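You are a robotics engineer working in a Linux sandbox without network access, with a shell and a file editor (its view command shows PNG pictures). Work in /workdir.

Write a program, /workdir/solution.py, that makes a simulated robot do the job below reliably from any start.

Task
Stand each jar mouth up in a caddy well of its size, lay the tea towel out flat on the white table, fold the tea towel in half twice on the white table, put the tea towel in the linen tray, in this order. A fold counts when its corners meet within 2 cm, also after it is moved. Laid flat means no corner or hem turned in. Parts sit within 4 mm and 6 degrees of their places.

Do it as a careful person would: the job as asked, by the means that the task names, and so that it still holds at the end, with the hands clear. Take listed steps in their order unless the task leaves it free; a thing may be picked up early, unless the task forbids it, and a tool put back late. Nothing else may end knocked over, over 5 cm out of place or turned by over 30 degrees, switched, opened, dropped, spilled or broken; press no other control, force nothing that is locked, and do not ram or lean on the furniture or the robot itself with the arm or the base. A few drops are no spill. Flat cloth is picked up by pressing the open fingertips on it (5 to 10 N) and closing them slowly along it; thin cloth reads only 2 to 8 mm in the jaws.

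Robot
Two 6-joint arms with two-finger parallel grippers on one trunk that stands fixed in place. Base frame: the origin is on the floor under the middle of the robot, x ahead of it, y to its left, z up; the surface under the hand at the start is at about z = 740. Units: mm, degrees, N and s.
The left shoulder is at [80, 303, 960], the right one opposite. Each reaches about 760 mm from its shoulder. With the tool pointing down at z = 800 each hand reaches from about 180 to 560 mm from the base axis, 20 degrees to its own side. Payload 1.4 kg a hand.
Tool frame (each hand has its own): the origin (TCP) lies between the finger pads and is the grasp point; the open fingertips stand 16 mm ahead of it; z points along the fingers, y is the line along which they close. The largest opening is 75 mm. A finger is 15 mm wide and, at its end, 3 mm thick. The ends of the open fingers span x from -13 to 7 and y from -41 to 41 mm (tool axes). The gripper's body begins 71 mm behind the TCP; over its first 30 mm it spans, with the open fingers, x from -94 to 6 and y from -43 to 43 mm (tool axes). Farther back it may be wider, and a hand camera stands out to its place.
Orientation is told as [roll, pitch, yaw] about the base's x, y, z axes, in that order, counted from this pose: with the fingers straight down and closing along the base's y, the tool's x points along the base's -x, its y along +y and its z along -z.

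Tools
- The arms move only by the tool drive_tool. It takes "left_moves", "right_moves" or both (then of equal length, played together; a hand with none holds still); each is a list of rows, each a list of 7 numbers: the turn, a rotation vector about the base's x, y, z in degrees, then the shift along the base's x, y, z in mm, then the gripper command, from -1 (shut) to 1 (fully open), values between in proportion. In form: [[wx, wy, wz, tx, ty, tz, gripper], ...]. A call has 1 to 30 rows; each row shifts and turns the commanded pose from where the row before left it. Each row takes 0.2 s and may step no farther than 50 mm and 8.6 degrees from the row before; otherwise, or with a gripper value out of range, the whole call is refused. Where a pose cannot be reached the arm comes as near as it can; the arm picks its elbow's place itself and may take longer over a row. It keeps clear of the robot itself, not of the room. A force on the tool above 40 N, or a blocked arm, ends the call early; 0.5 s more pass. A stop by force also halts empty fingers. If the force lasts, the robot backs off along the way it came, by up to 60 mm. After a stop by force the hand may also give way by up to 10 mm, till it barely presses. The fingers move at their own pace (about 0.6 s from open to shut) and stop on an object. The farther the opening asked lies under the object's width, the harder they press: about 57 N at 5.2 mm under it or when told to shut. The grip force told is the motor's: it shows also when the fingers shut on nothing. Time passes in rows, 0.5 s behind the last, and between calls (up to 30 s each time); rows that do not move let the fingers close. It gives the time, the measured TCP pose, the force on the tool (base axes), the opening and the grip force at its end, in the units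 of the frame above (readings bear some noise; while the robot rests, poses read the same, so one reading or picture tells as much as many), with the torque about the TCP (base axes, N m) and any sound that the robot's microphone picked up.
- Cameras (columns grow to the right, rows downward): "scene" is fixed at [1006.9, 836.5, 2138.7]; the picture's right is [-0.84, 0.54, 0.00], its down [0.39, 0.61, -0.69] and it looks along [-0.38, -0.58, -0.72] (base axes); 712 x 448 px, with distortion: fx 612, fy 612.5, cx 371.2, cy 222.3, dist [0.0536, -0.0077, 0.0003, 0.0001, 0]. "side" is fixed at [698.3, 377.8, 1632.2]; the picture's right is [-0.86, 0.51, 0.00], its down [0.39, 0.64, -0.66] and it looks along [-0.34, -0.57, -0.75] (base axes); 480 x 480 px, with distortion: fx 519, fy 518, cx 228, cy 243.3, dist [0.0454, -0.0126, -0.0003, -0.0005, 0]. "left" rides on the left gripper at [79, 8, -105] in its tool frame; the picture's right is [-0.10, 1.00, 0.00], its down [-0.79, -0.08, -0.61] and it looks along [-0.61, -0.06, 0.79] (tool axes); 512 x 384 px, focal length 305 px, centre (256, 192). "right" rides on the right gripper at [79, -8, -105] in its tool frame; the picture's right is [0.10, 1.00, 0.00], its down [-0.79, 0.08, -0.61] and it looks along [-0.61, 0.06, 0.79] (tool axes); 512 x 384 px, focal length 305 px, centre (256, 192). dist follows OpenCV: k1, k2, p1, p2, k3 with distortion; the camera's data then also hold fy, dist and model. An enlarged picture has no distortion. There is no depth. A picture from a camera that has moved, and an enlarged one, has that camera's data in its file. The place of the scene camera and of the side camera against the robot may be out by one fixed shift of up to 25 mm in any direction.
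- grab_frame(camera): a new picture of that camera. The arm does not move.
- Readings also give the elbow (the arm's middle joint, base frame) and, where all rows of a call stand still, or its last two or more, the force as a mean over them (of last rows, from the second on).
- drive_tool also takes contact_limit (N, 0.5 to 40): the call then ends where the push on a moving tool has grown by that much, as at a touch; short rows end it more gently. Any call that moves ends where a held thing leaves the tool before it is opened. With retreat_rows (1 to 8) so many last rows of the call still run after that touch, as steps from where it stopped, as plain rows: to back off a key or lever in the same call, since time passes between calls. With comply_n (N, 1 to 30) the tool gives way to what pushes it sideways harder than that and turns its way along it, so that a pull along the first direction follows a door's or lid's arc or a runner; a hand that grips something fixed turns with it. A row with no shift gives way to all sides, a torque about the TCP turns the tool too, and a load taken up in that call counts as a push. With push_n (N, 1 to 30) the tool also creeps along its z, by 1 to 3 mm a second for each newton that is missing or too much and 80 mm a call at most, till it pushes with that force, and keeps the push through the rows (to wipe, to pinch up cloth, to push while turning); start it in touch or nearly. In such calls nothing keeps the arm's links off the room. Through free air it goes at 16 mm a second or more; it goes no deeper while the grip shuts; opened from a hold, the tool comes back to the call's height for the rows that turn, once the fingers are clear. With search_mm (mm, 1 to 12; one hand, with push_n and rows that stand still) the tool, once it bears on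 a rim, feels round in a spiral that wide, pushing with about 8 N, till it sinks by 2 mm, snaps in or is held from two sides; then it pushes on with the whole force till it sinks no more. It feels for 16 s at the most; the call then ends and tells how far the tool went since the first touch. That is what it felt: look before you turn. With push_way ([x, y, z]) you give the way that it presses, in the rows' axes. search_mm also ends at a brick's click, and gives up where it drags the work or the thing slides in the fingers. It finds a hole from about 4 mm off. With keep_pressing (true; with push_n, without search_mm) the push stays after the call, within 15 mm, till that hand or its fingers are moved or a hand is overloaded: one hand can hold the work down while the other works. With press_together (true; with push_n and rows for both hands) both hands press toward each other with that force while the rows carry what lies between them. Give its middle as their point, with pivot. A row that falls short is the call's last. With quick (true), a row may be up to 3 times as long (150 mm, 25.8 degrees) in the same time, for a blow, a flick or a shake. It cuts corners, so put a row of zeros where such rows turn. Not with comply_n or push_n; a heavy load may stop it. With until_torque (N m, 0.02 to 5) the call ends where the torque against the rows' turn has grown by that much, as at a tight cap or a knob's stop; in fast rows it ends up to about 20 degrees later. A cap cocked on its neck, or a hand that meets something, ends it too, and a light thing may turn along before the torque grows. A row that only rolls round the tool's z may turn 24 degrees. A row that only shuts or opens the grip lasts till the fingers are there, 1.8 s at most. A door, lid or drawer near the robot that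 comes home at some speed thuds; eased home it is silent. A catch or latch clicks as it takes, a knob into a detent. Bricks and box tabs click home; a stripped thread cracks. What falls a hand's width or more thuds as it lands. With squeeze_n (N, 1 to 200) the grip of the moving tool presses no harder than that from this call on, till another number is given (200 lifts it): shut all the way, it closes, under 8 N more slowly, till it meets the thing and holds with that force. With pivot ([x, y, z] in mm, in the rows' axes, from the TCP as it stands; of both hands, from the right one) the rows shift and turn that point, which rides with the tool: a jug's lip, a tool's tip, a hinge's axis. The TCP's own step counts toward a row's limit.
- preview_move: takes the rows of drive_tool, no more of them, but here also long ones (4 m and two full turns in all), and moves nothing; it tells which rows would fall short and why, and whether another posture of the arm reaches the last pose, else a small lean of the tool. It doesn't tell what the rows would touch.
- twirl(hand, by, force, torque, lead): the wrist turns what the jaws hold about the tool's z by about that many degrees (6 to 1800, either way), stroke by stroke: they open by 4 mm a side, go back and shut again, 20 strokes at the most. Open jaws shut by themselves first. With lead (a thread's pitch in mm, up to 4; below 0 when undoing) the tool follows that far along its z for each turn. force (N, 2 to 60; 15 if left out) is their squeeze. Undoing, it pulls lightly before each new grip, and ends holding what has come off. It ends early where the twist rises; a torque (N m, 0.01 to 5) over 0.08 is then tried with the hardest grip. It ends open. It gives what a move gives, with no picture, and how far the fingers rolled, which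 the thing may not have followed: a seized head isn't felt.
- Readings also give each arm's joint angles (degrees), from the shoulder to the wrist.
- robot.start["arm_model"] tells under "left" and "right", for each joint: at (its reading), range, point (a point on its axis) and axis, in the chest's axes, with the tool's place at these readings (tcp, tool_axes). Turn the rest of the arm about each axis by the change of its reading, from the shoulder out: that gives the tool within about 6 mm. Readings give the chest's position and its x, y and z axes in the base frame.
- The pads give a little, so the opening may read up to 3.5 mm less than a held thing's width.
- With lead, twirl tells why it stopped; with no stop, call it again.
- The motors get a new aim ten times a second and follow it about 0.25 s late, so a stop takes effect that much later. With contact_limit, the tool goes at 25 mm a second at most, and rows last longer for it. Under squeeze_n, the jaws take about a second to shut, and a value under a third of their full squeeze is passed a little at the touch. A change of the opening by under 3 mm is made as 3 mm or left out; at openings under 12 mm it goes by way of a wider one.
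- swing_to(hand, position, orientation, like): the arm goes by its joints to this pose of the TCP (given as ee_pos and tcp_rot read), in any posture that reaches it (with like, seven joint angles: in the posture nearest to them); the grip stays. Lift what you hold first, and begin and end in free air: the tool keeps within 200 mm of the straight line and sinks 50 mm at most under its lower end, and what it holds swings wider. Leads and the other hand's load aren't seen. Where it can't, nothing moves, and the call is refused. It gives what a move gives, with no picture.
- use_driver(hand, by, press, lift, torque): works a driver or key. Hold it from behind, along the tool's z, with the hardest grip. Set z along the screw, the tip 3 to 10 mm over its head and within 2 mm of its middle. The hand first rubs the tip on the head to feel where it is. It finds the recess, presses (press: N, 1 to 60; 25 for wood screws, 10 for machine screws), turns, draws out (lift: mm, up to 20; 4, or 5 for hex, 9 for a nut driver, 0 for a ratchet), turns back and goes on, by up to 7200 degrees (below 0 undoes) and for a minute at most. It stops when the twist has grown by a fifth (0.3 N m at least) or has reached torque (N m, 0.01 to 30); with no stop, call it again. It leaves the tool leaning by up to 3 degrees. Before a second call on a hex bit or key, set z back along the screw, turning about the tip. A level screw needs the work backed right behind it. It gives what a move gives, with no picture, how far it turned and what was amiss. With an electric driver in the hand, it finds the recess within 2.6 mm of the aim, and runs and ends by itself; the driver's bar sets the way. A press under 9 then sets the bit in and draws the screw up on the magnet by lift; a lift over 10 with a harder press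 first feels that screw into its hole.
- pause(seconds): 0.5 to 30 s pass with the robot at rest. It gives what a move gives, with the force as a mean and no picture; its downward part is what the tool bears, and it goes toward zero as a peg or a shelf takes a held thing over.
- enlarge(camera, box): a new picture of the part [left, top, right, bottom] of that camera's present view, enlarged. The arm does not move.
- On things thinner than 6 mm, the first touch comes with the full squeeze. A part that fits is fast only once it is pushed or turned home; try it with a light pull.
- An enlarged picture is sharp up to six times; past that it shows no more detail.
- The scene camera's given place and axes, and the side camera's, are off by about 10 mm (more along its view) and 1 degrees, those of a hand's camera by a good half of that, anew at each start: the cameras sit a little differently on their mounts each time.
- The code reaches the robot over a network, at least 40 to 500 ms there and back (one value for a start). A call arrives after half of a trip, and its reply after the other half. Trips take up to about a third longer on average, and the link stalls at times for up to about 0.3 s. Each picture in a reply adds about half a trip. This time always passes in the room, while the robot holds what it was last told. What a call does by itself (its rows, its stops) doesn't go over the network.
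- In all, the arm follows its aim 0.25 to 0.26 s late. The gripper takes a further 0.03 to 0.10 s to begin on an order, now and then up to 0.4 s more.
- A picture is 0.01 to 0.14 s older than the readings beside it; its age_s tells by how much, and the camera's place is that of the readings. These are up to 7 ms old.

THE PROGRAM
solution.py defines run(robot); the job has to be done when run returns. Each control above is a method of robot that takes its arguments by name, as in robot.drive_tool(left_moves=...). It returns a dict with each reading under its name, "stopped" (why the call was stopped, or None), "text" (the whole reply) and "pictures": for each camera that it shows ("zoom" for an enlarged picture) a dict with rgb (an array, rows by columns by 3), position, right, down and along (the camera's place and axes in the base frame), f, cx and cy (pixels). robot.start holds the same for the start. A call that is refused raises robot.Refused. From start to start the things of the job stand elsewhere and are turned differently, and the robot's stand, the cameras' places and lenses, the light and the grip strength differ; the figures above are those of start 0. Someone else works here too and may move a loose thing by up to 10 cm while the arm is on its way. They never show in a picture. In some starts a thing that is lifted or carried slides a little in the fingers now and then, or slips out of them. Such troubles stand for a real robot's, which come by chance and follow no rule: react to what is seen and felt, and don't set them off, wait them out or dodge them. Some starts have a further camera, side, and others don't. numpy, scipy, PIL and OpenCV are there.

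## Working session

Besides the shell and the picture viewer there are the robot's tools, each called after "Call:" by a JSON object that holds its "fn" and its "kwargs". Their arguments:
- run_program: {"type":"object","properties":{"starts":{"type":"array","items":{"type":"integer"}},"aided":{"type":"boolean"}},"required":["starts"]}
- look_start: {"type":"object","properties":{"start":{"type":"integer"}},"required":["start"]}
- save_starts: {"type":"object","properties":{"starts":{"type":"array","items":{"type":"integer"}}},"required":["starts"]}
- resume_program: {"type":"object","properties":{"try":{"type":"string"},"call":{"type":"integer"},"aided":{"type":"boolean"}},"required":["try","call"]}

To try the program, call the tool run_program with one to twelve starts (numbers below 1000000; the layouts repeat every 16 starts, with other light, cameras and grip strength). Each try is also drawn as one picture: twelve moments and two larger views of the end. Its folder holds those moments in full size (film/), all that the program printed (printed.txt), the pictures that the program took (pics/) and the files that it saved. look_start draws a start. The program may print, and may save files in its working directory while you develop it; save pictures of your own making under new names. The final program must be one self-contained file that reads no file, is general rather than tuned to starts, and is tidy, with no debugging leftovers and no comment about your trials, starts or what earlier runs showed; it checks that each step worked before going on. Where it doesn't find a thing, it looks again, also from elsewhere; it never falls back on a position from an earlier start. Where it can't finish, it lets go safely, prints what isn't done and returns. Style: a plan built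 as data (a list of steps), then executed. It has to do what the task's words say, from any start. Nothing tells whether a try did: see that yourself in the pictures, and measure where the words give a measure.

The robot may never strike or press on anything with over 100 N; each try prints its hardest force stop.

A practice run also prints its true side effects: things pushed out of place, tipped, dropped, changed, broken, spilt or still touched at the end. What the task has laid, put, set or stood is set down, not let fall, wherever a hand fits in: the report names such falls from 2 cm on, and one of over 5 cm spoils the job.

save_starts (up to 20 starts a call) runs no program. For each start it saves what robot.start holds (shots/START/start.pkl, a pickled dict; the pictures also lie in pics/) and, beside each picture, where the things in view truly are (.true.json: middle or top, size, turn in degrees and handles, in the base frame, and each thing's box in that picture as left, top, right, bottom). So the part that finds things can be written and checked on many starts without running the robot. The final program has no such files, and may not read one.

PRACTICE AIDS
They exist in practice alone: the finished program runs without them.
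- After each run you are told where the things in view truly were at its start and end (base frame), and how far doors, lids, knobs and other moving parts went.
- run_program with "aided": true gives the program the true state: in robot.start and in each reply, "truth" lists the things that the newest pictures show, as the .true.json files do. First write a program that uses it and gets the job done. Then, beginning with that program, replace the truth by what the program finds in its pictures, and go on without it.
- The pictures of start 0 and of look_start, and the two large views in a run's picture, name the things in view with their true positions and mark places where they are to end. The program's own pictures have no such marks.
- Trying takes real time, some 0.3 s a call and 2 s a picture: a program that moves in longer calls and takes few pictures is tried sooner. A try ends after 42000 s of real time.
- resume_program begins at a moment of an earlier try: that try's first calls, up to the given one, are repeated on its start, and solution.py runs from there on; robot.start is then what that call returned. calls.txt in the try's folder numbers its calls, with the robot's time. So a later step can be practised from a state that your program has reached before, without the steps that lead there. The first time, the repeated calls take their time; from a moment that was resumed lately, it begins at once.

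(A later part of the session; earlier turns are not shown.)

Call:
{"fn": "run_program", "kwargs": {"starts": [97,98,99,100,101,102,103,104,105,106,108,109], "aided": true}}

```text
start 97: the program ran to its end; ended at 2512 s after 996 calls; force stops 0; side effects: none; picture: runs/108_start97/film.png
truly, at the start (base frame, mm): jar caddy middle [563.0, 397.0, 757.0], turned -108.0 degrees; small washed jar middle [315.0, 358.0, 773.0], turned 122.0 degrees; small washed jar middle [332.0, 94.0, 773.0], turned -70.0 degrees; large washed jar middle [498.0, 188.0, 787.0], turned 0.0 degrees; large washed jar middle [415.0, 139.0, 787.0], turned -31.0 degrees; tea towel middle [500.0, -30.0, 761.0], its own corners [[495.0, -18.0, 745.0], [471.0, -165.0, 755.0], [515.0, -67.0, 799.0], [549.0, 115.0, 741.0]], 24% lying open; white table top [542.0, -35.0, 740.0], turned 90.0 degrees; tray top [442.0, -355.0, 744.0], turned -90.0 degrees; linen tray middle [442.0, -355.0, 752.0], turned -90.0 degrees
truly, at the end (base frame, mm): jar caddy middle [559.0, 396.0, 757.0], turned -109.0 degrees; small washed jar middle [454.0, 430.0, 783.0], turned 63.0 degrees; small washed jar middle [513.0, 411.0, 783.0], turned -11.0 degrees; large washed jar middle [581.0, 388.0, 797.0], turned 9.0 degrees; large washed jar middle [656.0, 363.0, 797.0], turned -8.0 degrees; tea towel middle [493.0, -24.0, 745.0], its own corners [[479.0, -132.0, 741.0], [488.0, -105.0, 743.0], [411.0, -127.0, 741.0], [441.0, -123.0, 741.0]], 29% lying open; white table top [542.0, -35.0, 740.0], turned 90.0 degrees; tray top [442.0, -355.0, 744.0], turned -90.0 degrees; linen tray middle [442.0, -355.0, 752.0], turned -90.0 degrees

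start 98: the program ran to its end; ended at 2551 s after 1000 calls; force stops 0; side effects: none; picture: runs/108_start98/film.png
truly, at the start (base frame, mm): jar caddy middle [389.0, 342.0, 757.0], turned 92.0 degrees; small washed jar middle [615.0, 170.0, 773.0], turned -111.0 degrees; small washed jar middle [284.0, 156.0, 773.0], turned 18.0 degrees; large washed jar middle [715.0, 222.0, 787.0], turned -6.0 degrees; large washed jar middle [373.0, 167.0, 787.0], turned 144.0 degrees; tea towel middle [504.0, -32.0, 761.0], its own corners [[509.0, 8.0, 741.0], [428.0, -138.0, 760.0], [465.0, -55.0, 798.0], [590.0, 75.0, 741.0]], 24% lying open; tray top [392.0, -355.0, 744.0], turned -90.0 degrees; linen tray middle [392.0, -355.0, 752.0], turned -90.0 degrees
truly, at the end (base frame, mm): jar caddy middle [389.0, 344.0, 757.0], turned 93.0 degrees; small washed jar middle [436.0, 345.0, 783.0], turned -97.0 degrees; small washed jar middle [498.0, 348.0, 783.0], turned 122.0 degrees; large washed jar middle [366.0, 342.0, 797.0], turned 36.0 degrees; large washed jar middle [287.0, 339.0, 797.0], turned 168.0 degrees; tea towel middle [436.0, 1.0, 742.0], its own corners [[319.0, 213.0, 752.0], [258.0, -112.0, 745.0], [567.0, -168.0, 748.0], [621.0, 159.0, 741.0]], 91% lying open; white table top [492.0, -35.0, 740.0], turned 90.0 degrees; tray top [392.0, -355.0, 744.0], turned -90.0 degrees; linen tray middle [392.0, -355.0, 752.0], turned -90.0 degrees

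start 99: the program ran to its end; ended at 2408 s after 991 calls; force stops 0; side effects: none; picture: runs/108_start99/film.png
truly, at the start (base frame, mm): jar caddy middle [454.0, 357.0, 757.0], turned 86.0 degrees; small washed jar middle [707.0, 264.0, 773.0], turned -151.0 degrees; small washed jar middle [464.0, 206.0, 773.0], turned -142.0 degrees; large washed jar middle [567.0, 248.0, 787.0], turned -90.0 degrees; large washed jar middle [391.0, 79.0, 787.0], turned -74.0 degrees; tea towel middle [543.0, -68.0, 764.0], its own corners [[541.0, -45.0, 741.0], [496.0, -157.0, 764.0], [516.0, -87.0, 823.0], [560.0, 82.0, 741.0]], 22% lying open; white table top [542.0, -35.0, 740.0], turned 90.0 degrees; tray top [442.0, -355.0, 744.0], turned -90.0 degrees; linen tray middle [442.0, -355.0, 752.0], turned -90.0 degrees
truly, at the end (base frame, mm): jar caddy middle [450.0, 358.0, 757.0], turned 86.0 degrees; small washed jar middle [499.0, 355.0, 783.0], turned -123.0 degrees; small washed jar middle [559.0, 350.0, 783.0], turned -122.0 degrees; large washed jar middle [349.0, 365.0, 797.0], turned -32.0 degrees; large washed jar middle [426.0, 360.0, 797.0], turned -30.0 degrees; tea towel middle [496.0, 13.0, 744.0], its own corners [[301.0, 138.0, 741.0], [661.0, 75.0, 742.0], [697.0, -137.0, 747.0], [316.0, -138.0, 757.0]], 90% lying open; white table top [542.0, -35.0, 740.0], turned 90.0 degrees; tray top [442.0, -355.0, 744.0], turned -90.0 degrees; linen tray middle [442.0, -355.0, 752.0], turned -90.0 degrees

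start 100: the program ran to its end; ended at 2486 s after 921 calls; force stops 0; side effects: none; picture: runs/108_start100/film.png
truly, at the start (base frame, mm): jar caddy middle [452.0, 301.0, 757.0], turned -90.0 degrees; small washed jar middle [565.0, 142.0, 773.0], turned -70.0 degrees; small washed jar middle [347.0, 211.0, 773.0], turned -120.0 degrees; large washed jar middle [668.0, 85.0, 787.0], turned -152.0 degrees; large washed jar middle [395.0, 97.0, 787.0], turned 73.0 degrees; tea towel middle [509.0, -115.0, 758.0], its own corners [[502.0, -94.0, 743.0], [425.0, -222.0, 767.0], [550.0, -180.0, 765.0], [556.0, 28.0, 741.0]], 27% lying open; white table top [542.0, -85.0, 740.0], turned 90.0 degrees; tray top [442.0, -405.0, 744.0], turned -90.0 degrees; linen tray middle [442.0, -405.0, 752.0], turned -90.0 degrees
truly, at the end (base frame, mm): jar caddy middle [451.0, 304.0, 757.0], turned -89.0 degrees; small washed jar middle [402.0, 303.0, 783.0], turned -51.0 degrees; small washed jar middle [340.0, 301.0, 783.0], turned -47.0 degrees; large washed jar middle [475.0, 305.0, 797.0], turned -132.0 degrees; large washed jar middle [551.0, 305.0, 797.0], turned 104.0 degrees; tea towel middle [425.0, 50.0, 750.0], its own corners [[277.0, -106.0, 741.0], [576.0, -5.0, 772.0], [520.0, 98.0, 741.0], [340.0, 81.0, 741.0]], 55% lying open; white table top [542.0, -85.0, 740.0], turned 90.0 degrees; tray top [442.0, -405.0, 744.0], turned -90.0 degrees; linen tray middle [442.0, -405.0, 752.0], turned -90.0 degrees

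start 101: the program ran to its end; ended at 2593 s after 987 calls; force stops 0; side effects: none; picture: runs/108_start101/film.png
truly, at the start (base frame, mm): jar caddy middle [436.0, 262.0, 757.0], turned -91.0 degrees; small washed jar middle [424.0, 127.0, 773.0], turned -80.0 degrees; small washed jar middle [323.0, 125.0, 773.0], turned -49.0 degrees; large washed jar middle [650.0, 43.0, 787.0], turned -61.0 degrees; large washed jar middle [344.0, 44.0, 787.0], turned -17.0 degrees; tea towel middle [447.0, -171.0, 760.0], its own corners [[466.0, -151.0, 741.0], [368.0, -294.0, 755.0], [400.0, -192.0, 792.0], [543.0, -88.0, 741.0]], 24% lying open; white table top [492.0, -135.0, 740.0], turned 90.0 degrees; tray top [392.0, -455.0, 744.0], turned -90.0 degrees; linen tray middle [392.0, -455.0, 752.0], turned -90.0 degrees
truly, at the end (base frame, mm): jar caddy middle [432.0, 269.0, 757.0], turned -94.0 degrees; small washed jar middle [384.0, 273.0, 783.0], turned -64.0 degrees; small washed jar middle [321.0, 278.0, 783.0], turned -18.0 degrees; large washed jar middle [534.0, 262.0, 797.0], turned -77.0 degrees; large washed jar middle [455.0, 268.0, 797.0], turned 16.0 degrees; tea towel middle [329.0, -14.0, 746.0], its own corners [[178.0, 97.0, 739.0], [218.0, -119.0, 759.0], [481.0, -192.0, 746.0], [407.0, 38.0, 742.0]], 66% lying open; white table top [492.0, -135.0, 740.0], turned 90.0 degrees; tray top [392.0, -455.0, 744.0], turned -90.0 degrees; linen tray middle [392.0, -455.0, 752.0], turned -90.0 degrees

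start 102: the program ran to its end; ended at 1328 s after 548 calls; force stops 0; side effects: none; picture: runs/108_start102/film.png
truly, at the start (base frame, mm): jar caddy middle [455.0, 346.0, 757.0], turned 117.0 degrees; small washed jar middle [626.0, 186.0, 773.0], turned -54.0 degrees; small washed jar middle [253.0, 321.0, 773.0], turned -150.0 degrees; large washed jar middle [604.0, 61.0, 787.0], turned -59.0 degrees; large washed jar middle [440.0, 172.0, 787.0], turned -38.0 degrees; tea towel middle [485.0, -101.0, 760.0], its own corners [[476.0, -88.0, 741.0], [487.0, -232.0, 765.0], [465.0, -139.0, 780.0], [490.0, 55.0, 741.0]], 24% lying open; white table top [492.0, -85.0, 740.0], turned 90.0 degrees; tray top [392.0, -405.0, 744.0], turned -90.0 degrees; linen tray middle [392.0, -405.0, 752.0], turned -90.0 degrees
truly, at the end (base frame, mm): jar caddy middle [452.0, 342.0, 757.0], turned 118.0 degrees; small washed jar middle [549.0, 393.0, 783.0], turned -15.0 degrees; small washed jar middle [496.0, 364.0, 783.0], turned 109.0 degrees; large washed jar middle [431.0, 331.0, 797.0], turned -39.0 degrees; large washed jar middle [363.0, 295.0, 797.0], turned -4.0 degrees; tea towel middle [389.0, -393.0, 750.0], its own corners [[475.0, -310.0, 763.0], [457.0, -301.0, 745.0], [474.0, -310.0, 745.0], [485.0, -326.0, 745.0]], 27% lying open; white table top [492.0, -85.0, 740.0], turned 90.0 degrees; tray top [392.0, -405.0, 744.0], turned -90.0 degrees; linen tray middle [392.0, -405.0, 752.0], turned -90.0 degrees

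start 103: the program ran to its end; ended at 2550 s after 989 calls; force stops 1, the hardest at 40 N; side effects: none; picture: runs/108_start103/film.png
truly, at the start (base frame, mm): jar caddy middle [360.0, 380.0, 757.0], turned -68.0 degrees; small washed jar middle [442.0, 229.0, 773.0], turned 63.0 degrees; small washed jar middle [265.0, 149.0, 773.0], turned -115.0 degrees; large washed jar middle [555.0, 117.0, 787.0], turned -155.0 degrees; large washed jar middle [334.0, 50.0, 787.0], turned 82.0 degrees; tea towel middle [494.0, -107.0, 763.0], its own corners [[516.0, -93.0, 741.0], [402.0, -202.0, 763.0], [466.0, -108.0, 798.0], [593.0, -45.0, 741.0]], 23% lying open; tray top [392.0, -405.0, 744.0], turned -90.0 degrees; linen tray middle [392.0, -405.0, 752.0], turned -90.0 degrees
truly, at the end (base frame, mm): jar caddy middle [359.0, 384.0, 757.0], turned -68.0 degrees; small washed jar middle [314.0, 367.0, 783.0], turned 121.0 degrees; small washed jar middle [258.0, 342.0, 783.0], turned -41.0 degrees; large washed jar middle [380.0, 392.0, 797.0], turned -118.0 degrees; large washed jar middle [452.0, 421.0, 797.0], turned 171.0 degrees; tea towel middle [470.0, 2.0, 743.0], its own corners [[381.0, 160.0, 748.0], [387.0, 159.0, 745.0], [373.0, -151.0, 741.0], [378.0, -149.0, 743.0]], 51% lying open; white table top [492.0, -85.0, 740.0], turned 90.0 degrees; tray top [392.0, -405.0, 744.0], turned -90.0 degrees; linen tray middle [392.0, -405.0, 752.0], turned -90.0 degrees

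start 104: the program ran to its end; ended at 2544 s after 980 calls; force stops 0; side effects: none; picture: runs/108_start104/film.png
truly, at the start (base frame, mm): jar caddy middle [425.0, 351.0, 757.0], turned -107.0 degrees; small washed jar middle [497.0, 137.0, 773.0], turned -172.0 degrees; small washed jar middle [636.0, 160.0, 773.0], turned 138.0 degrees; large washed jar middle [287.0, 123.0, 787.0], turned -147.0 degrees; large washed jar middle [386.0, 136.0, 787.0], turned 37.0 degrees; tea towel middle [384.0, -96.0, 760.0], its own corners [[383.0, -91.0, 741.0], [334.0, -211.0, 765.0], [375.0, -130.0, 787.0], [427.0, 15.0, 743.0]], 25% lying open; white table top [492.0, -85.0, 740.0], turned 90.0 degrees; tray top [392.0, -405.0, 744.0], turned -90.0 degrees; linen tray middle [392.0, -405.0, 752.0], turned -90.0 degrees
truly, at the end (base frame, mm): jar caddy middle [422.0, 353.0, 757.0], turned -106.0 degrees; small washed jar middle [376.0, 366.0, 783.0], turned -147.0 degrees; small washed jar middle [316.0, 383.0, 783.0], turned -142.0 degrees; large washed jar middle [444.0, 347.0, 797.0], turned -110.0 degrees; large washed jar middle [519.0, 325.0, 797.0], turned 71.0 degrees; tea towel middle [295.0, 16.0, 750.0], its own corners [[375.0, 160.0, 754.0], [311.0, 73.0, 746.0], [339.0, -130.0, 748.0], [375.0, -112.0, 741.0]], 39% lying open; white table top [492.0, -85.0, 740.0], turned 90.0 degrees; tray top [392.0, -405.0, 744.0], turned -90.0 degrees; linen tray middle [392.0, -405.0, 752.0], turned -90.0 degrees

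start 105: the program ran to its end; ended at 2505 s after 1070 calls; force stops 0; side effects: none; picture: runs/108_start105/film.png
truly, at the start (base frame, mm): jar caddy middle [341.0, 380.0, 757.0], turned -101.0 degrees; small washed jar middle [348.0, 146.0, 773.0], turned -1.0 degrees; small washed jar middle [639.0, 257.0, 773.0], turned -112.0 degrees; large washed jar middle [497.0, 217.0, 787.0], turned 13.0 degrees; large washed jar middle [301.0, 229.0, 787.0], turned -15.0 degrees; tea towel middle [419.0, -26.0, 761.0], its own corners [[428.0, -3.0, 743.0], [353.0, -140.0, 756.0], [407.0, -29.0, 787.0], [479.0, 79.0, 741.0]], 23% lying open; white table top [442.0, -35.0, 740.0], turned 90.0 degrees; tray top [342.0, -355.0, 744.0], turned -90.0 degrees; linen tray middle [342.0, -355.0, 752.0], turned -90.0 degrees
truly, at the end (base frame, mm): jar caddy middle [340.0, 380.0, 757.0], turned -99.0 degrees; small washed jar middle [232.0, 396.0, 783.0], turned 40.0 degrees; small washed jar middle [293.0, 387.0, 783.0], turned -23.0 degrees; large washed jar middle [362.0, 377.0, 797.0], turned 23.0 degrees; large washed jar middle [439.0, 365.0, 797.0], turned 51.0 degrees; tea towel middle [479.0, 6.0, 743.0], its own corners [[394.0, 175.0, 741.0], [391.0, 133.0, 741.0], [401.0, -162.0, 743.0], [383.0, -139.0, 743.0]], 52% lying open; white table top [442.0, -35.0, 740.0], turned 90.0 degrees; tray top [342.0, -355.0, 744.0], turned -90.0 degrees; linen tray middle [342.0, -355.0, 752.0], turned -90.0 degrees

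start 106: the program ran to its end; ended at 2562 s after 1004 calls; force stops 0; side effects: none; picture: runs/108_start106/film.png
truly, at the start (base frame, mm): jar caddy middle [369.0, 406.0, 757.0], turned -54.0 degrees; small washed jar middle [363.0, 144.0, 773.0], turned 136.0 degrees; small washed jar middle [292.0, 236.0, 773.0], turned -9.0 degrees; large washed jar middle [615.0, 221.0, 787.0], turned -83.0 degrees; large washed jar middle [274.0, 146.0, 787.0], turned -16.0 degrees; tea towel middle [481.0, -52.0, 760.0], its own corners [[504.0, -45.0, 741.0], [428.0, -164.0, 746.0], [460.0, -77.0, 789.0], [547.0, 46.0, 742.0]], 22% lying open; white table top [492.0, -35.0, 740.0], turned 90.0 degrees; tray top [392.0, -355.0, 744.0], turned -90.0 degrees; linen tray middle [392.0, -355.0, 752.0], turned -90.0 degrees
truly, at the end (base frame, mm): jar caddy middle [356.0, 416.0, 757.0], turned -50.0 degrees; small washed jar middle [318.0, 386.0, 783.0], turned -137.0 degrees; small washed jar middle [272.0, 346.0, 783.0], turned 91.0 degrees; large washed jar middle [433.0, 481.0, 797.0], turned -54.0 degrees; large washed jar middle [372.0, 431.0, 797.0], turned 90.0 degrees; tea towel middle [471.0, -3.0, 742.0], its own corners [[605.0, 208.0, 744.0], [623.0, -152.0, 766.0], [341.0, -218.0, 744.0], [292.0, 169.0, 741.0]], 98% lying open; white table top [492.0, -35.0, 740.0], turned 90.0 degrees; tray top [392.0, -355.0, 744.0], turned -90.0 degrees; linen tray middle [392.0, -355.0, 752.0], turned -90.0 degrees

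start 108: the program ran to its end; ended at 2503 s after 917 calls; force stops 0; side effects: none; picture: runs/108_start108/film.png
truly, at the start (base frame, mm): jar caddy middle [451.0, 398.0, 757.0], turned 128.0 degrees; small washed jar middle [354.0, 231.0, 773.0], turned -57.0 degrees; small washed jar middle [248.0, 309.0, 773.0], turned -132.0 degrees; large washed jar middle [596.0, 129.0, 787.0], turned 176.0 degrees; large washed jar middle [217.0, 225.0, 787.0], turned -168.0 degrees; tea towel middle [383.0, -74.0, 760.0], its own corners [[394.0, -41.0, 741.0], [313.0, -183.0, 764.0], [353.0, -102.0, 794.0], [453.0, 28.0, 741.0]], 23% lying open; white table top [442.0, -35.0, 740.0], turned 90.0 degrees; tray top [342.0, -355.0, 744.0], turned -90.0 degrees; linen tray middle [342.0, -355.0, 752.0], turned -90.0 degrees
truly, at the end (base frame, mm): jar caddy middle [447.0, 396.0, 757.0], turned 130.0 degrees; small washed jar middle [531.0, 466.0, 783.0], turned 17.0 degrees; small washed jar middle [485.0, 427.0, 783.0], turned -93.0 degrees; large washed jar middle [429.0, 382.0, 797.0], turned -152.0 degrees; large washed jar middle [369.0, 331.0, 797.0], turned -167.0 degrees; tea towel middle [423.0, -11.0, 742.0], its own corners [[226.0, -155.0, 744.0], [609.0, -168.0, 746.0], [625.0, 71.0, 746.0], [232.0, 84.0, 746.0]], 86% lying open; white table top [442.0, -35.0, 740.0], turned 90.0 degrees; tray top [342.0, -355.0, 744.0], turned -90.0 degrees; linen tray middle [342.0, -355.0, 752.0], turned -90.0 degrees

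start 109: the program ran to its end; ended at 2616 s after 1038 calls; force stops 0; side effects: none; picture: runs/108_start109/film.png
truly, at the start (base frame, mm): jar caddy middle [608.0, -57.0, 757.0], turned -145.0 degrees; small washed jar middle [547.0, -184.0, 773.0], turned 82.0 degrees; small washed jar middle [411.0, -172.0, 773.0], turned -52.0 degrees; large washed jar middle [427.0, -33.0, 787.0], turned 143.0 degrees; large washed jar middle [275.0, -242.0, 787.0], turned -14.0 degrees; tea towel middle [332.0, -340.0, 761.0], its own corners [[343.0, -320.0, 741.0], [201.0, -398.0, 766.0], [316.0, -359.0, 786.0], [453.0, -282.0, 741.0]], 24% lying open; white table top [358.0, -408.0, 740.0], turned 45.0 degrees; tray top [61.0, -564.0, 744.0], turned -135.0 degrees; linen tray middle [61.0, -564.0, 752.0], turned -135.0 degrees
truly, at the end (base frame, mm): jar caddy middle [590.0, -46.0, 757.0], turned -145.0 degrees; small washed jar middle [528.0, 44.0, 783.0], turned 95.0 degrees; small washed jar middle [562.0, -6.0, 783.0], turned -47.0 degrees; large washed jar middle [648.0, -129.0, 797.0], turned 123.0 degrees; large washed jar middle [604.0, -65.0, 797.0], turned 90.0 degrees; tea towel middle [464.0, -319.0, 742.0], its own corners [[708.0, -298.0, 741.0], [424.0, -522.0, 754.0], [223.0, -335.0, 741.0], [499.0, -86.0, 751.0]], 95% lying open; white table top [358.0, -408.0, 740.0], turned 45.0 degrees; tray top [61.0, -564.0, 744.0], turned -135.0 degrees; linen tray middle [61.0, -564.0, 752.0], turned -135.0 degrees
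```

```bash
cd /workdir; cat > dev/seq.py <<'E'
import re,glob,sys
for d in sorted(glob.glob('/workdir/runs/%s_*'%sys.argv[1]),key=lambda d:int(d.split('start')[1])):
    s=d.split('start')[1]+': '
    for l in open(d+'/out.txt'):
        t=re.match(r'\[\d+ (\d+)s',l)
        if 'STEP FAILED' in l: s+='\n    FAIL@%s '%t[1]
        elif 'STEP DONE' in l and ('tea' in l or 'jars' in l): s+='[%s@%s] '%(l.split('DONE ')[1][:4].strip(),t[1])
        elif '] HAUL ' in l:
            w=l.split('] HAUL ')[1].split(); two=len(re.findall(r' [lr] \[',l))
            s+={'Spreading':'S','Haul':'H','Slide':'sl','Nudge':'n','Doubling':'D','Hooking':'','Towing':'T'}[w[0]]+(w[1][0].lower() if w[0] in('Spreading','Haul') else '')+('1' if two==1 and w[0]=='Haul' else '')
        elif 'TROUBLE' in l and 'haul' in l: s+='!'
        elif 'Traceback' in l: s+=' EXC '
        elif ' see_towel ' in l:
            m=re.search(r'area (\d\.\d+)',l); g=re.search(r"'true', (\[.*?\])",l)
            if m:
                g=sorted(eval(g[1])) if g else [999]*6
                s+='%s%s '%(m[1].replace('0.','.'),'{%d}'%g[5] if g[5]<90 else '(%d,%d)'%(g[0],g[1]) if g[1]<70 else '')
    print(s,l.split(']')[0]+']')
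E
python3 dev/seq.py 108
```

```text
97: [stan@296] .20 St.52 Sc.97 [lay@476] sl.96 Hm.49(12,16) n.49 
    FAIL@644 Sc.45 St.80 Sc.90 Sc.98 [lay@972] sl.98 Hm.49(12,23) n.48(12,22) [fold@1159] sl.47(14,27) D!!.49(10,31) D.26 
    FAIL@1478 Sc.30 Sc.93 Sc.98 [lay@1770] sl.79 
    FAIL@1826 Sc.98 Sc.97 [lay@2034] Hm.48(23,32) n.49(21,31) n.49(20,31) [fold@2256] sl.47(25,31) D.26{79} n.26{80} 
    FAIL@2501  [996 2512s r5499 c287]
98: [stan@281] .20 Sc.66 Sc.83 Sc.86 Sc.85 Sc.86 Sc.86 Sc.86 Sc.88 Sc.87 Sc.85 Sc.86 Sc.85 Sc.85 Sc.87 Sc.88 Sc.86 Sc.83 Sc.91 Sc.91 Sc.91 Sc.87 Sc.93 Sc.89 Sc.91 Sc.91 Sc.92 Sc.91 Sc.91 Sc.91 Sc.90  [1000 2551s r6122 c384]
99: [stan@261] .16 St.36 St.42 St.78 Sc.98 [lay@615] sl.99 Hm.47(8,33) 
    FAIL@735 St1.01 Sc!.99 Sc.97 Sc1.01 Sc.99 Sc1.00 [lay@1324] Hm.50(4,25) [fold@1406] sl.49(3,24) D.26{61} 
    FAIL@1624 St.35 Sc.82 Sc.88 Sc.87 Sc.85 Sc.87 Sc.87 Sc.86 Sc.84 Sc.91  [991 2408s r6054 c311]
100: [stan@335] .22 St.33 Sc.97 Sc.99 Sc1.01 [lay@746] Hm.50(22,26) n.49(20,20) n.50(16,18) n.50(13,17) [fold@1024] sl.50(14,15) D.24{35} [fold@1262] sl.25{45} sl.25{45} T.25{45} n.25{44} n.26{44} 
    FAIL@1533 Ht1.33(20,65) Sc!.32(29,63) Sc.44 Sc.39 Sc.39 Sc.49 Sc.43 Sc.43 Sc.45 Sc.46 Sc.41 Sc.50  [921 2483s r6130 c253]
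101: [stan@315] .22 St.53 Sc.76 Sc!.76 Sc!.75 Sc.76 Sc.71 Sc.76 Sc.71 Sc!.77 Sc!.78 Sc!.78 Sc.74 Sc.77 Sc.78 Sc.76 Sc.76 Sc.79 Sc.75 Sc!.75 Sc!.75 Sc!.76 Sc!.75 Sc!.76 Sc!.75 Sc!.76 Sc!.76 Sc!.75 Sc!.75 Sc!.75 Sc!.76 Sc!.59 St.62 
    FAIL@2578  [987 2593s r4710 c381]
102: [stan@331] .20 St.44 Sc.88 Sc.90 Sc1.00 [lay@683] Hm.49(13,15) [fold@776] sl.47(13,16) D.25{46} n.22{43} n.24{44} n.24{38} [fold@1160] sl.23{40} T.23{41} n.23{38} [put@1320] 
    FAIL@1320  [548 1328s r2764 c108]
103: [stan@359] .20 St.40 St.50 St.50 Sc.40 St.61 St.42 Sc.91 Sc1.01 [lay@1062] sl.96 Hm.49(7,17) [fold@1211] sl.47(10,17) D.26{85} n.26{83} n.26{85} n.27{88} n.27{89} n.27(8,14) 
    FAIL@1663 St.51 Sc!.52 Sc!.53 Sc!.52 Sc!.51 Sc!.51 Sc.98 [lay@2449] Hm.51(6,7) [fold@2549]  [989 2549s r6082 c254]
104: [stan@471] .20 St.32 Sc.94 Sc.99 [lay@752] Hm.50(9,18) [fold@856] sl.46(10,17) D.21{35} n.22{31} n.22{31} n.22{27} 
    FAIL@1195 St.29 St.75 Sc.99 Sc1.00 Sc1.00 [lay@1663] sl.97 Hm.48(8,11) [fold@1836] sl.42(7,9) D.24{31} n.24{31} n.25{32} 
    FAIL@2181 St.45(2,27) Sc.46(19,37) St.26(43,69) Sc.35 
    FAIL@2528  [980 2544s r5857 c281]
105: [stan@290] .18 St.45 Sc.90 Sc1.00 [lay@539] Hm.50(10,13) [fold@630] sl.47(12,12) D.26{41} n.25{38} 
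    FAIL@845 St.46 Sc.98 Sc.96 Sc1.00 [lay@1220] Hm.49(10,19) [fold@1306] sl.47(10,11) D.25{55} 
    FAIL@1482 Sc.42(23,32) St!.45(26,32) Sc.39(12,19) St.43 Sc.95 Sc1.00 [lay@2015] Hm.49(29,40) n.49(25,26) n.45 
    FAIL@2180 Sc.47 Sc.98 [lay@2376] Hm.49(29,47) n.49(29,42) [fold@2505]  [1070 2505s r6000 c299]
106: [stan@341] .17 St.44 St.45 Sc.77 Sc.84 Sc.84 Sc.89 Sc.89 Sc.90 Sc.89 Sc.90 Sc.88 Sc.90 Sc.88 Sc.90 Sc.93 Sc.96 Sc.98 Sc.98 Sc.96 Sc.95 Sc.97 Sc.96 Sc.98 Sc.97 Sc.97 Sc.97 Sc.98 Sc.98 [lay@2538] 
    FAIL@2538  [1004 2562s r5607 c405]
108: [stan@288] .18 St.43 Sc.73 Sc.86 Sc.85 Sc.87 Sc.84 Sc.81 Sc.83 Sc.84 Sc.83 Sc.84 Sc.82 Sc.81 Sc.83 Sc.82 Sc.75 Sc.84 Sc.83 Sc.82 Sc.77 Sc.87 Sc.81 Sc.82 Sc.80 Sc.86 Sc.87 Sc.88 Sc.89  [917 2503s r6061 c370]
109: [stan@919] .22 Ht1.26 St.38 St.51 St.51 Sc.64 Sc!
    FAIL@1452 .92 Sc!.94 Sc.75 Sc.77 Ht1.60 Sc!.58 Sc.64 Sc.51 St.51 Ht1.47 St.50 Sc.85 Sc.92 [lay@2600] 
    FAIL@2600  [1038 2616s r5929 c407]
```

```bash
cd /workdir; ls; wc -l src/*
```

```text
build.py
dev
pics
runs
shots
solution.py
src
start0
view
   111 src/00_head.py
   196 src/10_arm.py
   145 src/20_rig.py
   144 src/30_view.py
   250 src/35_calib.py
   162 src/40_find.py
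   145 src/42_jars_see.py
    99 src/43_close.py
    85 src/45_room.py
   160 src/50_station.py
   178 src/55_survey.py
   119 src/60_jar_plan.py
   252 src/62_jar_move.py
   355 src/70_towel_see.py
   449 src/72_towel_haul.py
   506 src/74_towel_steps.py
    42 src/80_plan.py
  3398 total
```

```bash
cd /workdir; python3 dev/t91.py 108 2>&1 | tail -60; python3 dev/seq.py 108 | cut -c1-400
```

```text
   start   157  -7 12 |  149   7 13 | -148  -2  1 | -157   2  3 |
   pinch   130 -22 14 |  120  -7 13 | -157  15  9 | -155  17 10 |
   clamp   117 -24 15 |  107  -9 14 | -151  18 44 | -148  20 45 |
   done    117 -24 15 |  108  -9 14 | -139   0  1 | -155  -1  1 |
   pinch   121 -14 17 |  112   0 14 | -148  -3  1 | -170   4  1 |
   final   -32  -1  1 |  -38  -2  1 |   24   1  5 |   46   2  7 | (outward, inward) [22, 6, 85, 57, 79, 63]
108_start104 Doubling HOOK c19.3 gap40 turn4 r [507 -17]>[564 -80] l [500  94]>[546  50] ids [1, 0, 2, 3]
   start   151   9 11 |  149  -9 12 | -149   5  2 | -151  -5  5 |
   pinch   152  10 11 |  150  -9 12 | -135  30  5 | -123  30 26 |
   clamp   148   7 11 |  147 -11 13 | -140  28 44 | -119  32 55 |
   done    147   7 11 |  145 -12 13 | -151   0  1 | -138   1  5 |
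   pinch   142  25 11 |  144   5 13 | -150   8  1 | -138  11  6 |
   final     0   0  1 |  -10 -18  1 |    9   4  1 |    1  13 14 | (outward, inward) [19, 17, 35, 11, 29, 19]
108_start104 Doubling HOOK c19.3 gap51 turn-0 l [538  -4]>[558  75] r [ 525 -106]>[540 -65] ids [3, 2, 0, 1]
   start   153   3  9 |  157  -3 12 | -158   3  3 | -152  -3  1 |
   pinch   152   0  8 |  154  -6 12 | -147  24 13 | -142  23  9 |
   clamp   144  -4  7 |  147  -9 10 | -146  24 61 | -141  20 55 |
   done    144  -4  7 |  147  -9 10 | -154 -12 11 | -149 -11  9 |
   pinch   145  10  9 |  146  17  7 | -156 -13  9 | -150 -13  5 |
   final    -7   3  2 |   -8   6  1 |   21  -4  7 |   -6  -4  2 | (outward, inward) [27, 3, 30, 10, 31, 7]
108_start105 Doubling HOOK c20.1 gap50 turn1 r [483 -67]>[555 -72] l [470  50]>[537  63] ids [1, 0, 2, 3]
   start   148  -5  3 |  154   5  7 | -157   2  4 | -146  -2  7 |
   pinch   145  -9  2 |  150   0  4 | -157  32  5 | -145  33 43 |
   clamp   133 -11  2 |  140   0  7 | -153  21 44 | -141  23 82 |
   done    133 -11  2 |  140   0  7 | -160   1  1 | -138 -16 18 |
   pinch   137  15  2 |  140  22  6 | -160  -3  1 | -141  -4  6 |
   final   -15  -4  1 |  -18  -6  1 |   22   2  1 |   11   8  3 | (outward, inward) [4, 13, 33, 37, 41, 29]
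108_start105 Doubling HOOK c20.1 gap51 turn-3 r [490 -60]>[572 -74] l [470  58]>[554  65] ids [3, 2, 0, 1]
   start   152   4  9 |  149  -4 11 | -155   2  2 | -145  -2  1 |
   pinch   152   3 10 |  149  -4 12 | -155  32  3 | -145  32 14 |
   clamp   147   3  9 |  145  -3 11 | -152  19 45 | -141  25 53 |
   done    147   3  9 |  145  -3 11 | -148 -24  1 | -143  -6  8 |
   pinch   146  16 12 |  143  13 11 | -150 -18  1 | -146   1  3 |
   final   -19 -14  1 |  -22 -14  1 |   28   1  1 |   14  27  6 | (outward, inward) [29, 3, 50, 55, 53, 53]
108_start97 Doubling HOOK c20.1 gap44 turn-2 r [491 -70]>[565 -68] l [470  38]>[547  54] ids [1, 0, 2, 3]
   start   149   2 10 |  162  -2 12 | -162  11  7 | -149 -11  6 |
   pinch   142  -3  8 |  153  -8 11 | -166  28  1 | -149  21 22 |
   clamp   140  -4  8 |  149  -9 11 | -164  17  1 | -148  19 57 |
    [524 1285s r2617 c155] haul TROUBLE the finger does not get under the towel
108_start97 Doubling HOOK c20.1 gap53 turn-1 r [486 -75]>[561 -77] l [467  47]>[543  63] ids [1, 0, 2, 3]
   start   149   2 10 |  162  -2 12 | -162  11  7 | -149 -11  6 |
   pinch   141  -4  7 |  149  -9 11 | -155  21  1 | -149  34  9 |
   clamp   136  -6  4 |  141 -11  7 | -165  -2  1 | -156  23 50 |
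   done    137  -6  4 |  142 -11  7 | -164  -4  1 | -161 -17  1 |
   pinch   137   5 10 |  138  10  8 | -169   1  2 | -158 -13  8 |
   final   -59  85  4 |  -57 -87  2 |  125  59  7 |  -10 -57  6 | (outward, inward) [172, 179, 56, 186, 234, 150]
108_start97 Doubling HOOK c19.8 gap45 turn-4 r [491 -64]>[564 -74] l [469  45]>[546  60] ids [1, 0, 2, 3]
   start   140   8  3 |  162  -8 17 | -156  10  1 | -146 -10  8 |
   pinch   137   5  3 |  159 -11 16 | -148  26  3 | -131  34 18 |
   clamp   124   2  3 |  147 -13 14 | -163 -19  3 | -134  27 54 |
   done    124   2  3 |  147 -13 14 | -163 -19  1 | -134 -24  2 |
   pinch   120  17  3 |  146   6 13 | -163  -7  1 | -137 -14  6 |
   final   -33  12  3 |  -24 -13  1 |   45   2  1 |   13  -2  1 | (outward, inward) [27, 32, 38, 79, 70, 49]
108_start99 Doubling HOOK c21.1 gap46 turn1 r [486 -63]>[562 -74] l [473  58]>[544  71] ids [0, 1, 3, 2]
   start   152   1  1 |  150  -1  1 | -146  11  1 | -156 -11  1 |
   pinch   145  -2  1 |  140  -7  1 | -158  23  9 | -164  19 14 |
   clamp   138  -6  1 |  128  -8  1 | -148  17 44 | -155  14 48 |
   done    138  -6  1 |  128  -8  1 | -154   5  2 | -163  -3 17 |
   pinch   144  12  1 |  134   7  2 | -147   5  1 | -155 -16  7 |
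   final   -12 -15  3 |  -28 -16  5 |   18  24  1 |   21   6  1 | (outward, inward) [16, 18, 49, 53, 39, 61]
97: [stan@296] .20 St.52 Sc.97 [lay@476] sl.96 Hm.49(12,16) n.49 
    FAIL@644 Sc.45 St.80 Sc.90 Sc.98 [lay@972] sl.98 Hm.49(12,23) n.48(12,22) [fold@1159] sl.47(14,27) D!!.49(10,31) D.26 
    FAIL@1478 Sc.30 Sc.93 Sc.98 [lay@1770] sl.79 
    FAIL@1826 Sc.98 Sc.97 [lay@2034] Hm.48(23,32) n.49(21,31) n.49(20,31) [fold@2256] sl.47(25,31) D.26{79} n.26{80} 
    FAIL@2501  [996 2512s r5499 c287]
98: [stan@281] .20 Sc.66 Sc.83 Sc.86 Sc.85 Sc.86 Sc.86 Sc.86 Sc.88 Sc.87 Sc.85 Sc.86 Sc.85 Sc.85 Sc.87 Sc.88 Sc.86 Sc.83 Sc.91 Sc.91 Sc.91 Sc.87 Sc.93 Sc.89 Sc.91 Sc.91 Sc.92 Sc.91 Sc.91 Sc.91 Sc.90  [1000 2551s r6122 c384]
99: [stan@261] .16 St.36 St.42 St.78 Sc.98 [lay@615] sl.99 Hm.47(8,33) 
    FAIL@735 St1.01 Sc!.99 Sc.97 Sc1.01 Sc.99 Sc1.00 [lay@1324] Hm.50(4,25) [fold@1406] sl.49(3,24) D.26{61} 
    FAIL@1624 St.35 Sc.82 Sc.88 Sc.87 Sc.85 Sc.87 Sc.87 Sc.86 Sc.84 Sc.91  [991 2408s r6054 c311]
100: [stan@335] .22 St.33 Sc.97 Sc.99 Sc1.01 [lay@746] Hm.50(22,26) n.49(20,20) n.50(16,18) n.50(13,17) [fold@1024] sl.50(14,15) D.24{35} [fold@1262] sl.25{45} sl.25{45} T.25{45} n.25{44} n.26{44} 
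    FAIL@1533 Ht1.33(20,65) Sc!.32(29,63) Sc.44 Sc.39 Sc.39 Sc.49 Sc.43 Sc.43 Sc.45 Sc.46 Sc.41 Sc.50  [921 2483s r6130 c253]
101: [stan@315] .22 St.53 Sc.76 Sc!.76 Sc!.75 Sc.76 Sc.71 Sc.76 Sc.71 Sc!.77 Sc!.78 Sc!.78 Sc.74 Sc.77 Sc.78 Sc.76 Sc.76 Sc.79 Sc.75 Sc!.75 Sc!.75 Sc!.76 Sc!.75 Sc!.76 Sc!.75 Sc!.76 Sc!.76 Sc!.75 Sc!.75 Sc!.75 Sc!.76 Sc!.59 St.62 
    FAIL@2578  [987 2593s r4710 c381]
102: [stan@331] .20 St.44 Sc.88 Sc.90 Sc1.00 [lay@683] Hm.49(13,15) [fold@776] sl.47(13,16) D.25{46} n.22{43} n.24{44} n.24{38} [fold@1160] sl.23{40} T.23{41} n.23{38} [put@1320] 
    FAIL@1320  [548 1328s r2764 c108]
103: [stan@359] .20 St.40 St.50 St.50 Sc.40 St.61 St.42 Sc.91 Sc1.01 [lay@1062] sl.96 Hm.49(7,17) [fold@1211] sl.47(10,17) D.26{85} n.26{83} n.26{85} n.27{88} n.27{89} n.27(8,14) 
    FAIL@1663 St.51 Sc!.52 Sc!.53 Sc!.52 Sc!.51 Sc!.51 Sc.98 [lay@2449] Hm.51(6,7) [fold@2549]  [989 2549s r6082 c254]
104: [stan@471] .20 St.32 Sc.94 Sc.99 [lay@752] Hm.50(9,18) [fold@856] sl.46(10,17) D.21{35} n.22{31} n.22{31} n.22{27} 
    FAIL@1195 St.29 St.75 Sc.99 Sc1.00 Sc1.00 [lay@1663] sl.97 Hm.48(8,11) [fold@1836] sl.42(7,9) D.24{31} n.24{31} n.25{32} 
    FAIL@2181 St.45(2,27) Sc.46(19,37) St.26(43,69) Sc.35 
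    FAIL@2528  [980 2544s r5857 c281]
105: [stan@290] .18 St.45 Sc.90 Sc1.00 [lay@539] Hm.50(10,13) [fold@630] sl.47(12,12) D.26{41} n.25{38} 
    FAIL@845 St.46 Sc.98 Sc.96 Sc1.00 [lay@1220] Hm.49(10,19) [fold@1306] sl.47(10,11) D.25{55} 
    FAIL@1482 Sc.42(23,32) St!.45(26,32) Sc.39(12,19) St.43 Sc.95 Sc1.00 [lay@2015] Hm.49(29,40) n.49(25,26) n.45 
    FAIL@2180 Sc.47 Sc.98 [lay@2376] Hm.49(29,47) n.49(29,42) [fold@2505]  [1070 2505s r6000 c299]
106: [stan@341] .17 St.44 St.45 Sc.77 Sc.84 Sc.84 Sc.89 Sc.89 Sc.90 Sc.89 Sc.90 Sc.88 Sc.90 Sc.88 Sc.90 Sc.93 Sc.96 Sc.98 Sc.98 Sc.96 Sc.95 Sc.97 Sc.96 Sc.98 Sc.97 Sc.97 Sc.97 Sc.98 Sc.98 [lay@2538] 
    FAIL@2538  [1004 2562s r5607 c405]
108: [stan@288] .18 St.43 Sc.73 Sc.86 Sc.85 Sc.87 Sc.84 Sc.81 Sc.83 Sc.84 Sc.83 Sc.84 Sc.82 Sc.81 Sc.83 Sc.82 Sc.75 Sc.84 Sc.83 Sc.82 Sc.77 Sc.87 Sc.81 Sc.82 Sc.80 Sc.86 Sc.87 Sc.88 Sc.89  [917 2503s r6061 c370]
109: [stan@919] .22 Ht1.26 St.38 St.51 St.51 Sc.64 Sc!
    FAIL@1452 .92 Sc!.94 Sc.75 Sc.77 Ht1.60 Sc!.58 Sc.64 Sc.51 St.51 Ht1.47 St.50 Sc.85 Sc.92 [lay@2600] 
    FAIL@2600  [1038 2616s r5929 c407]
```

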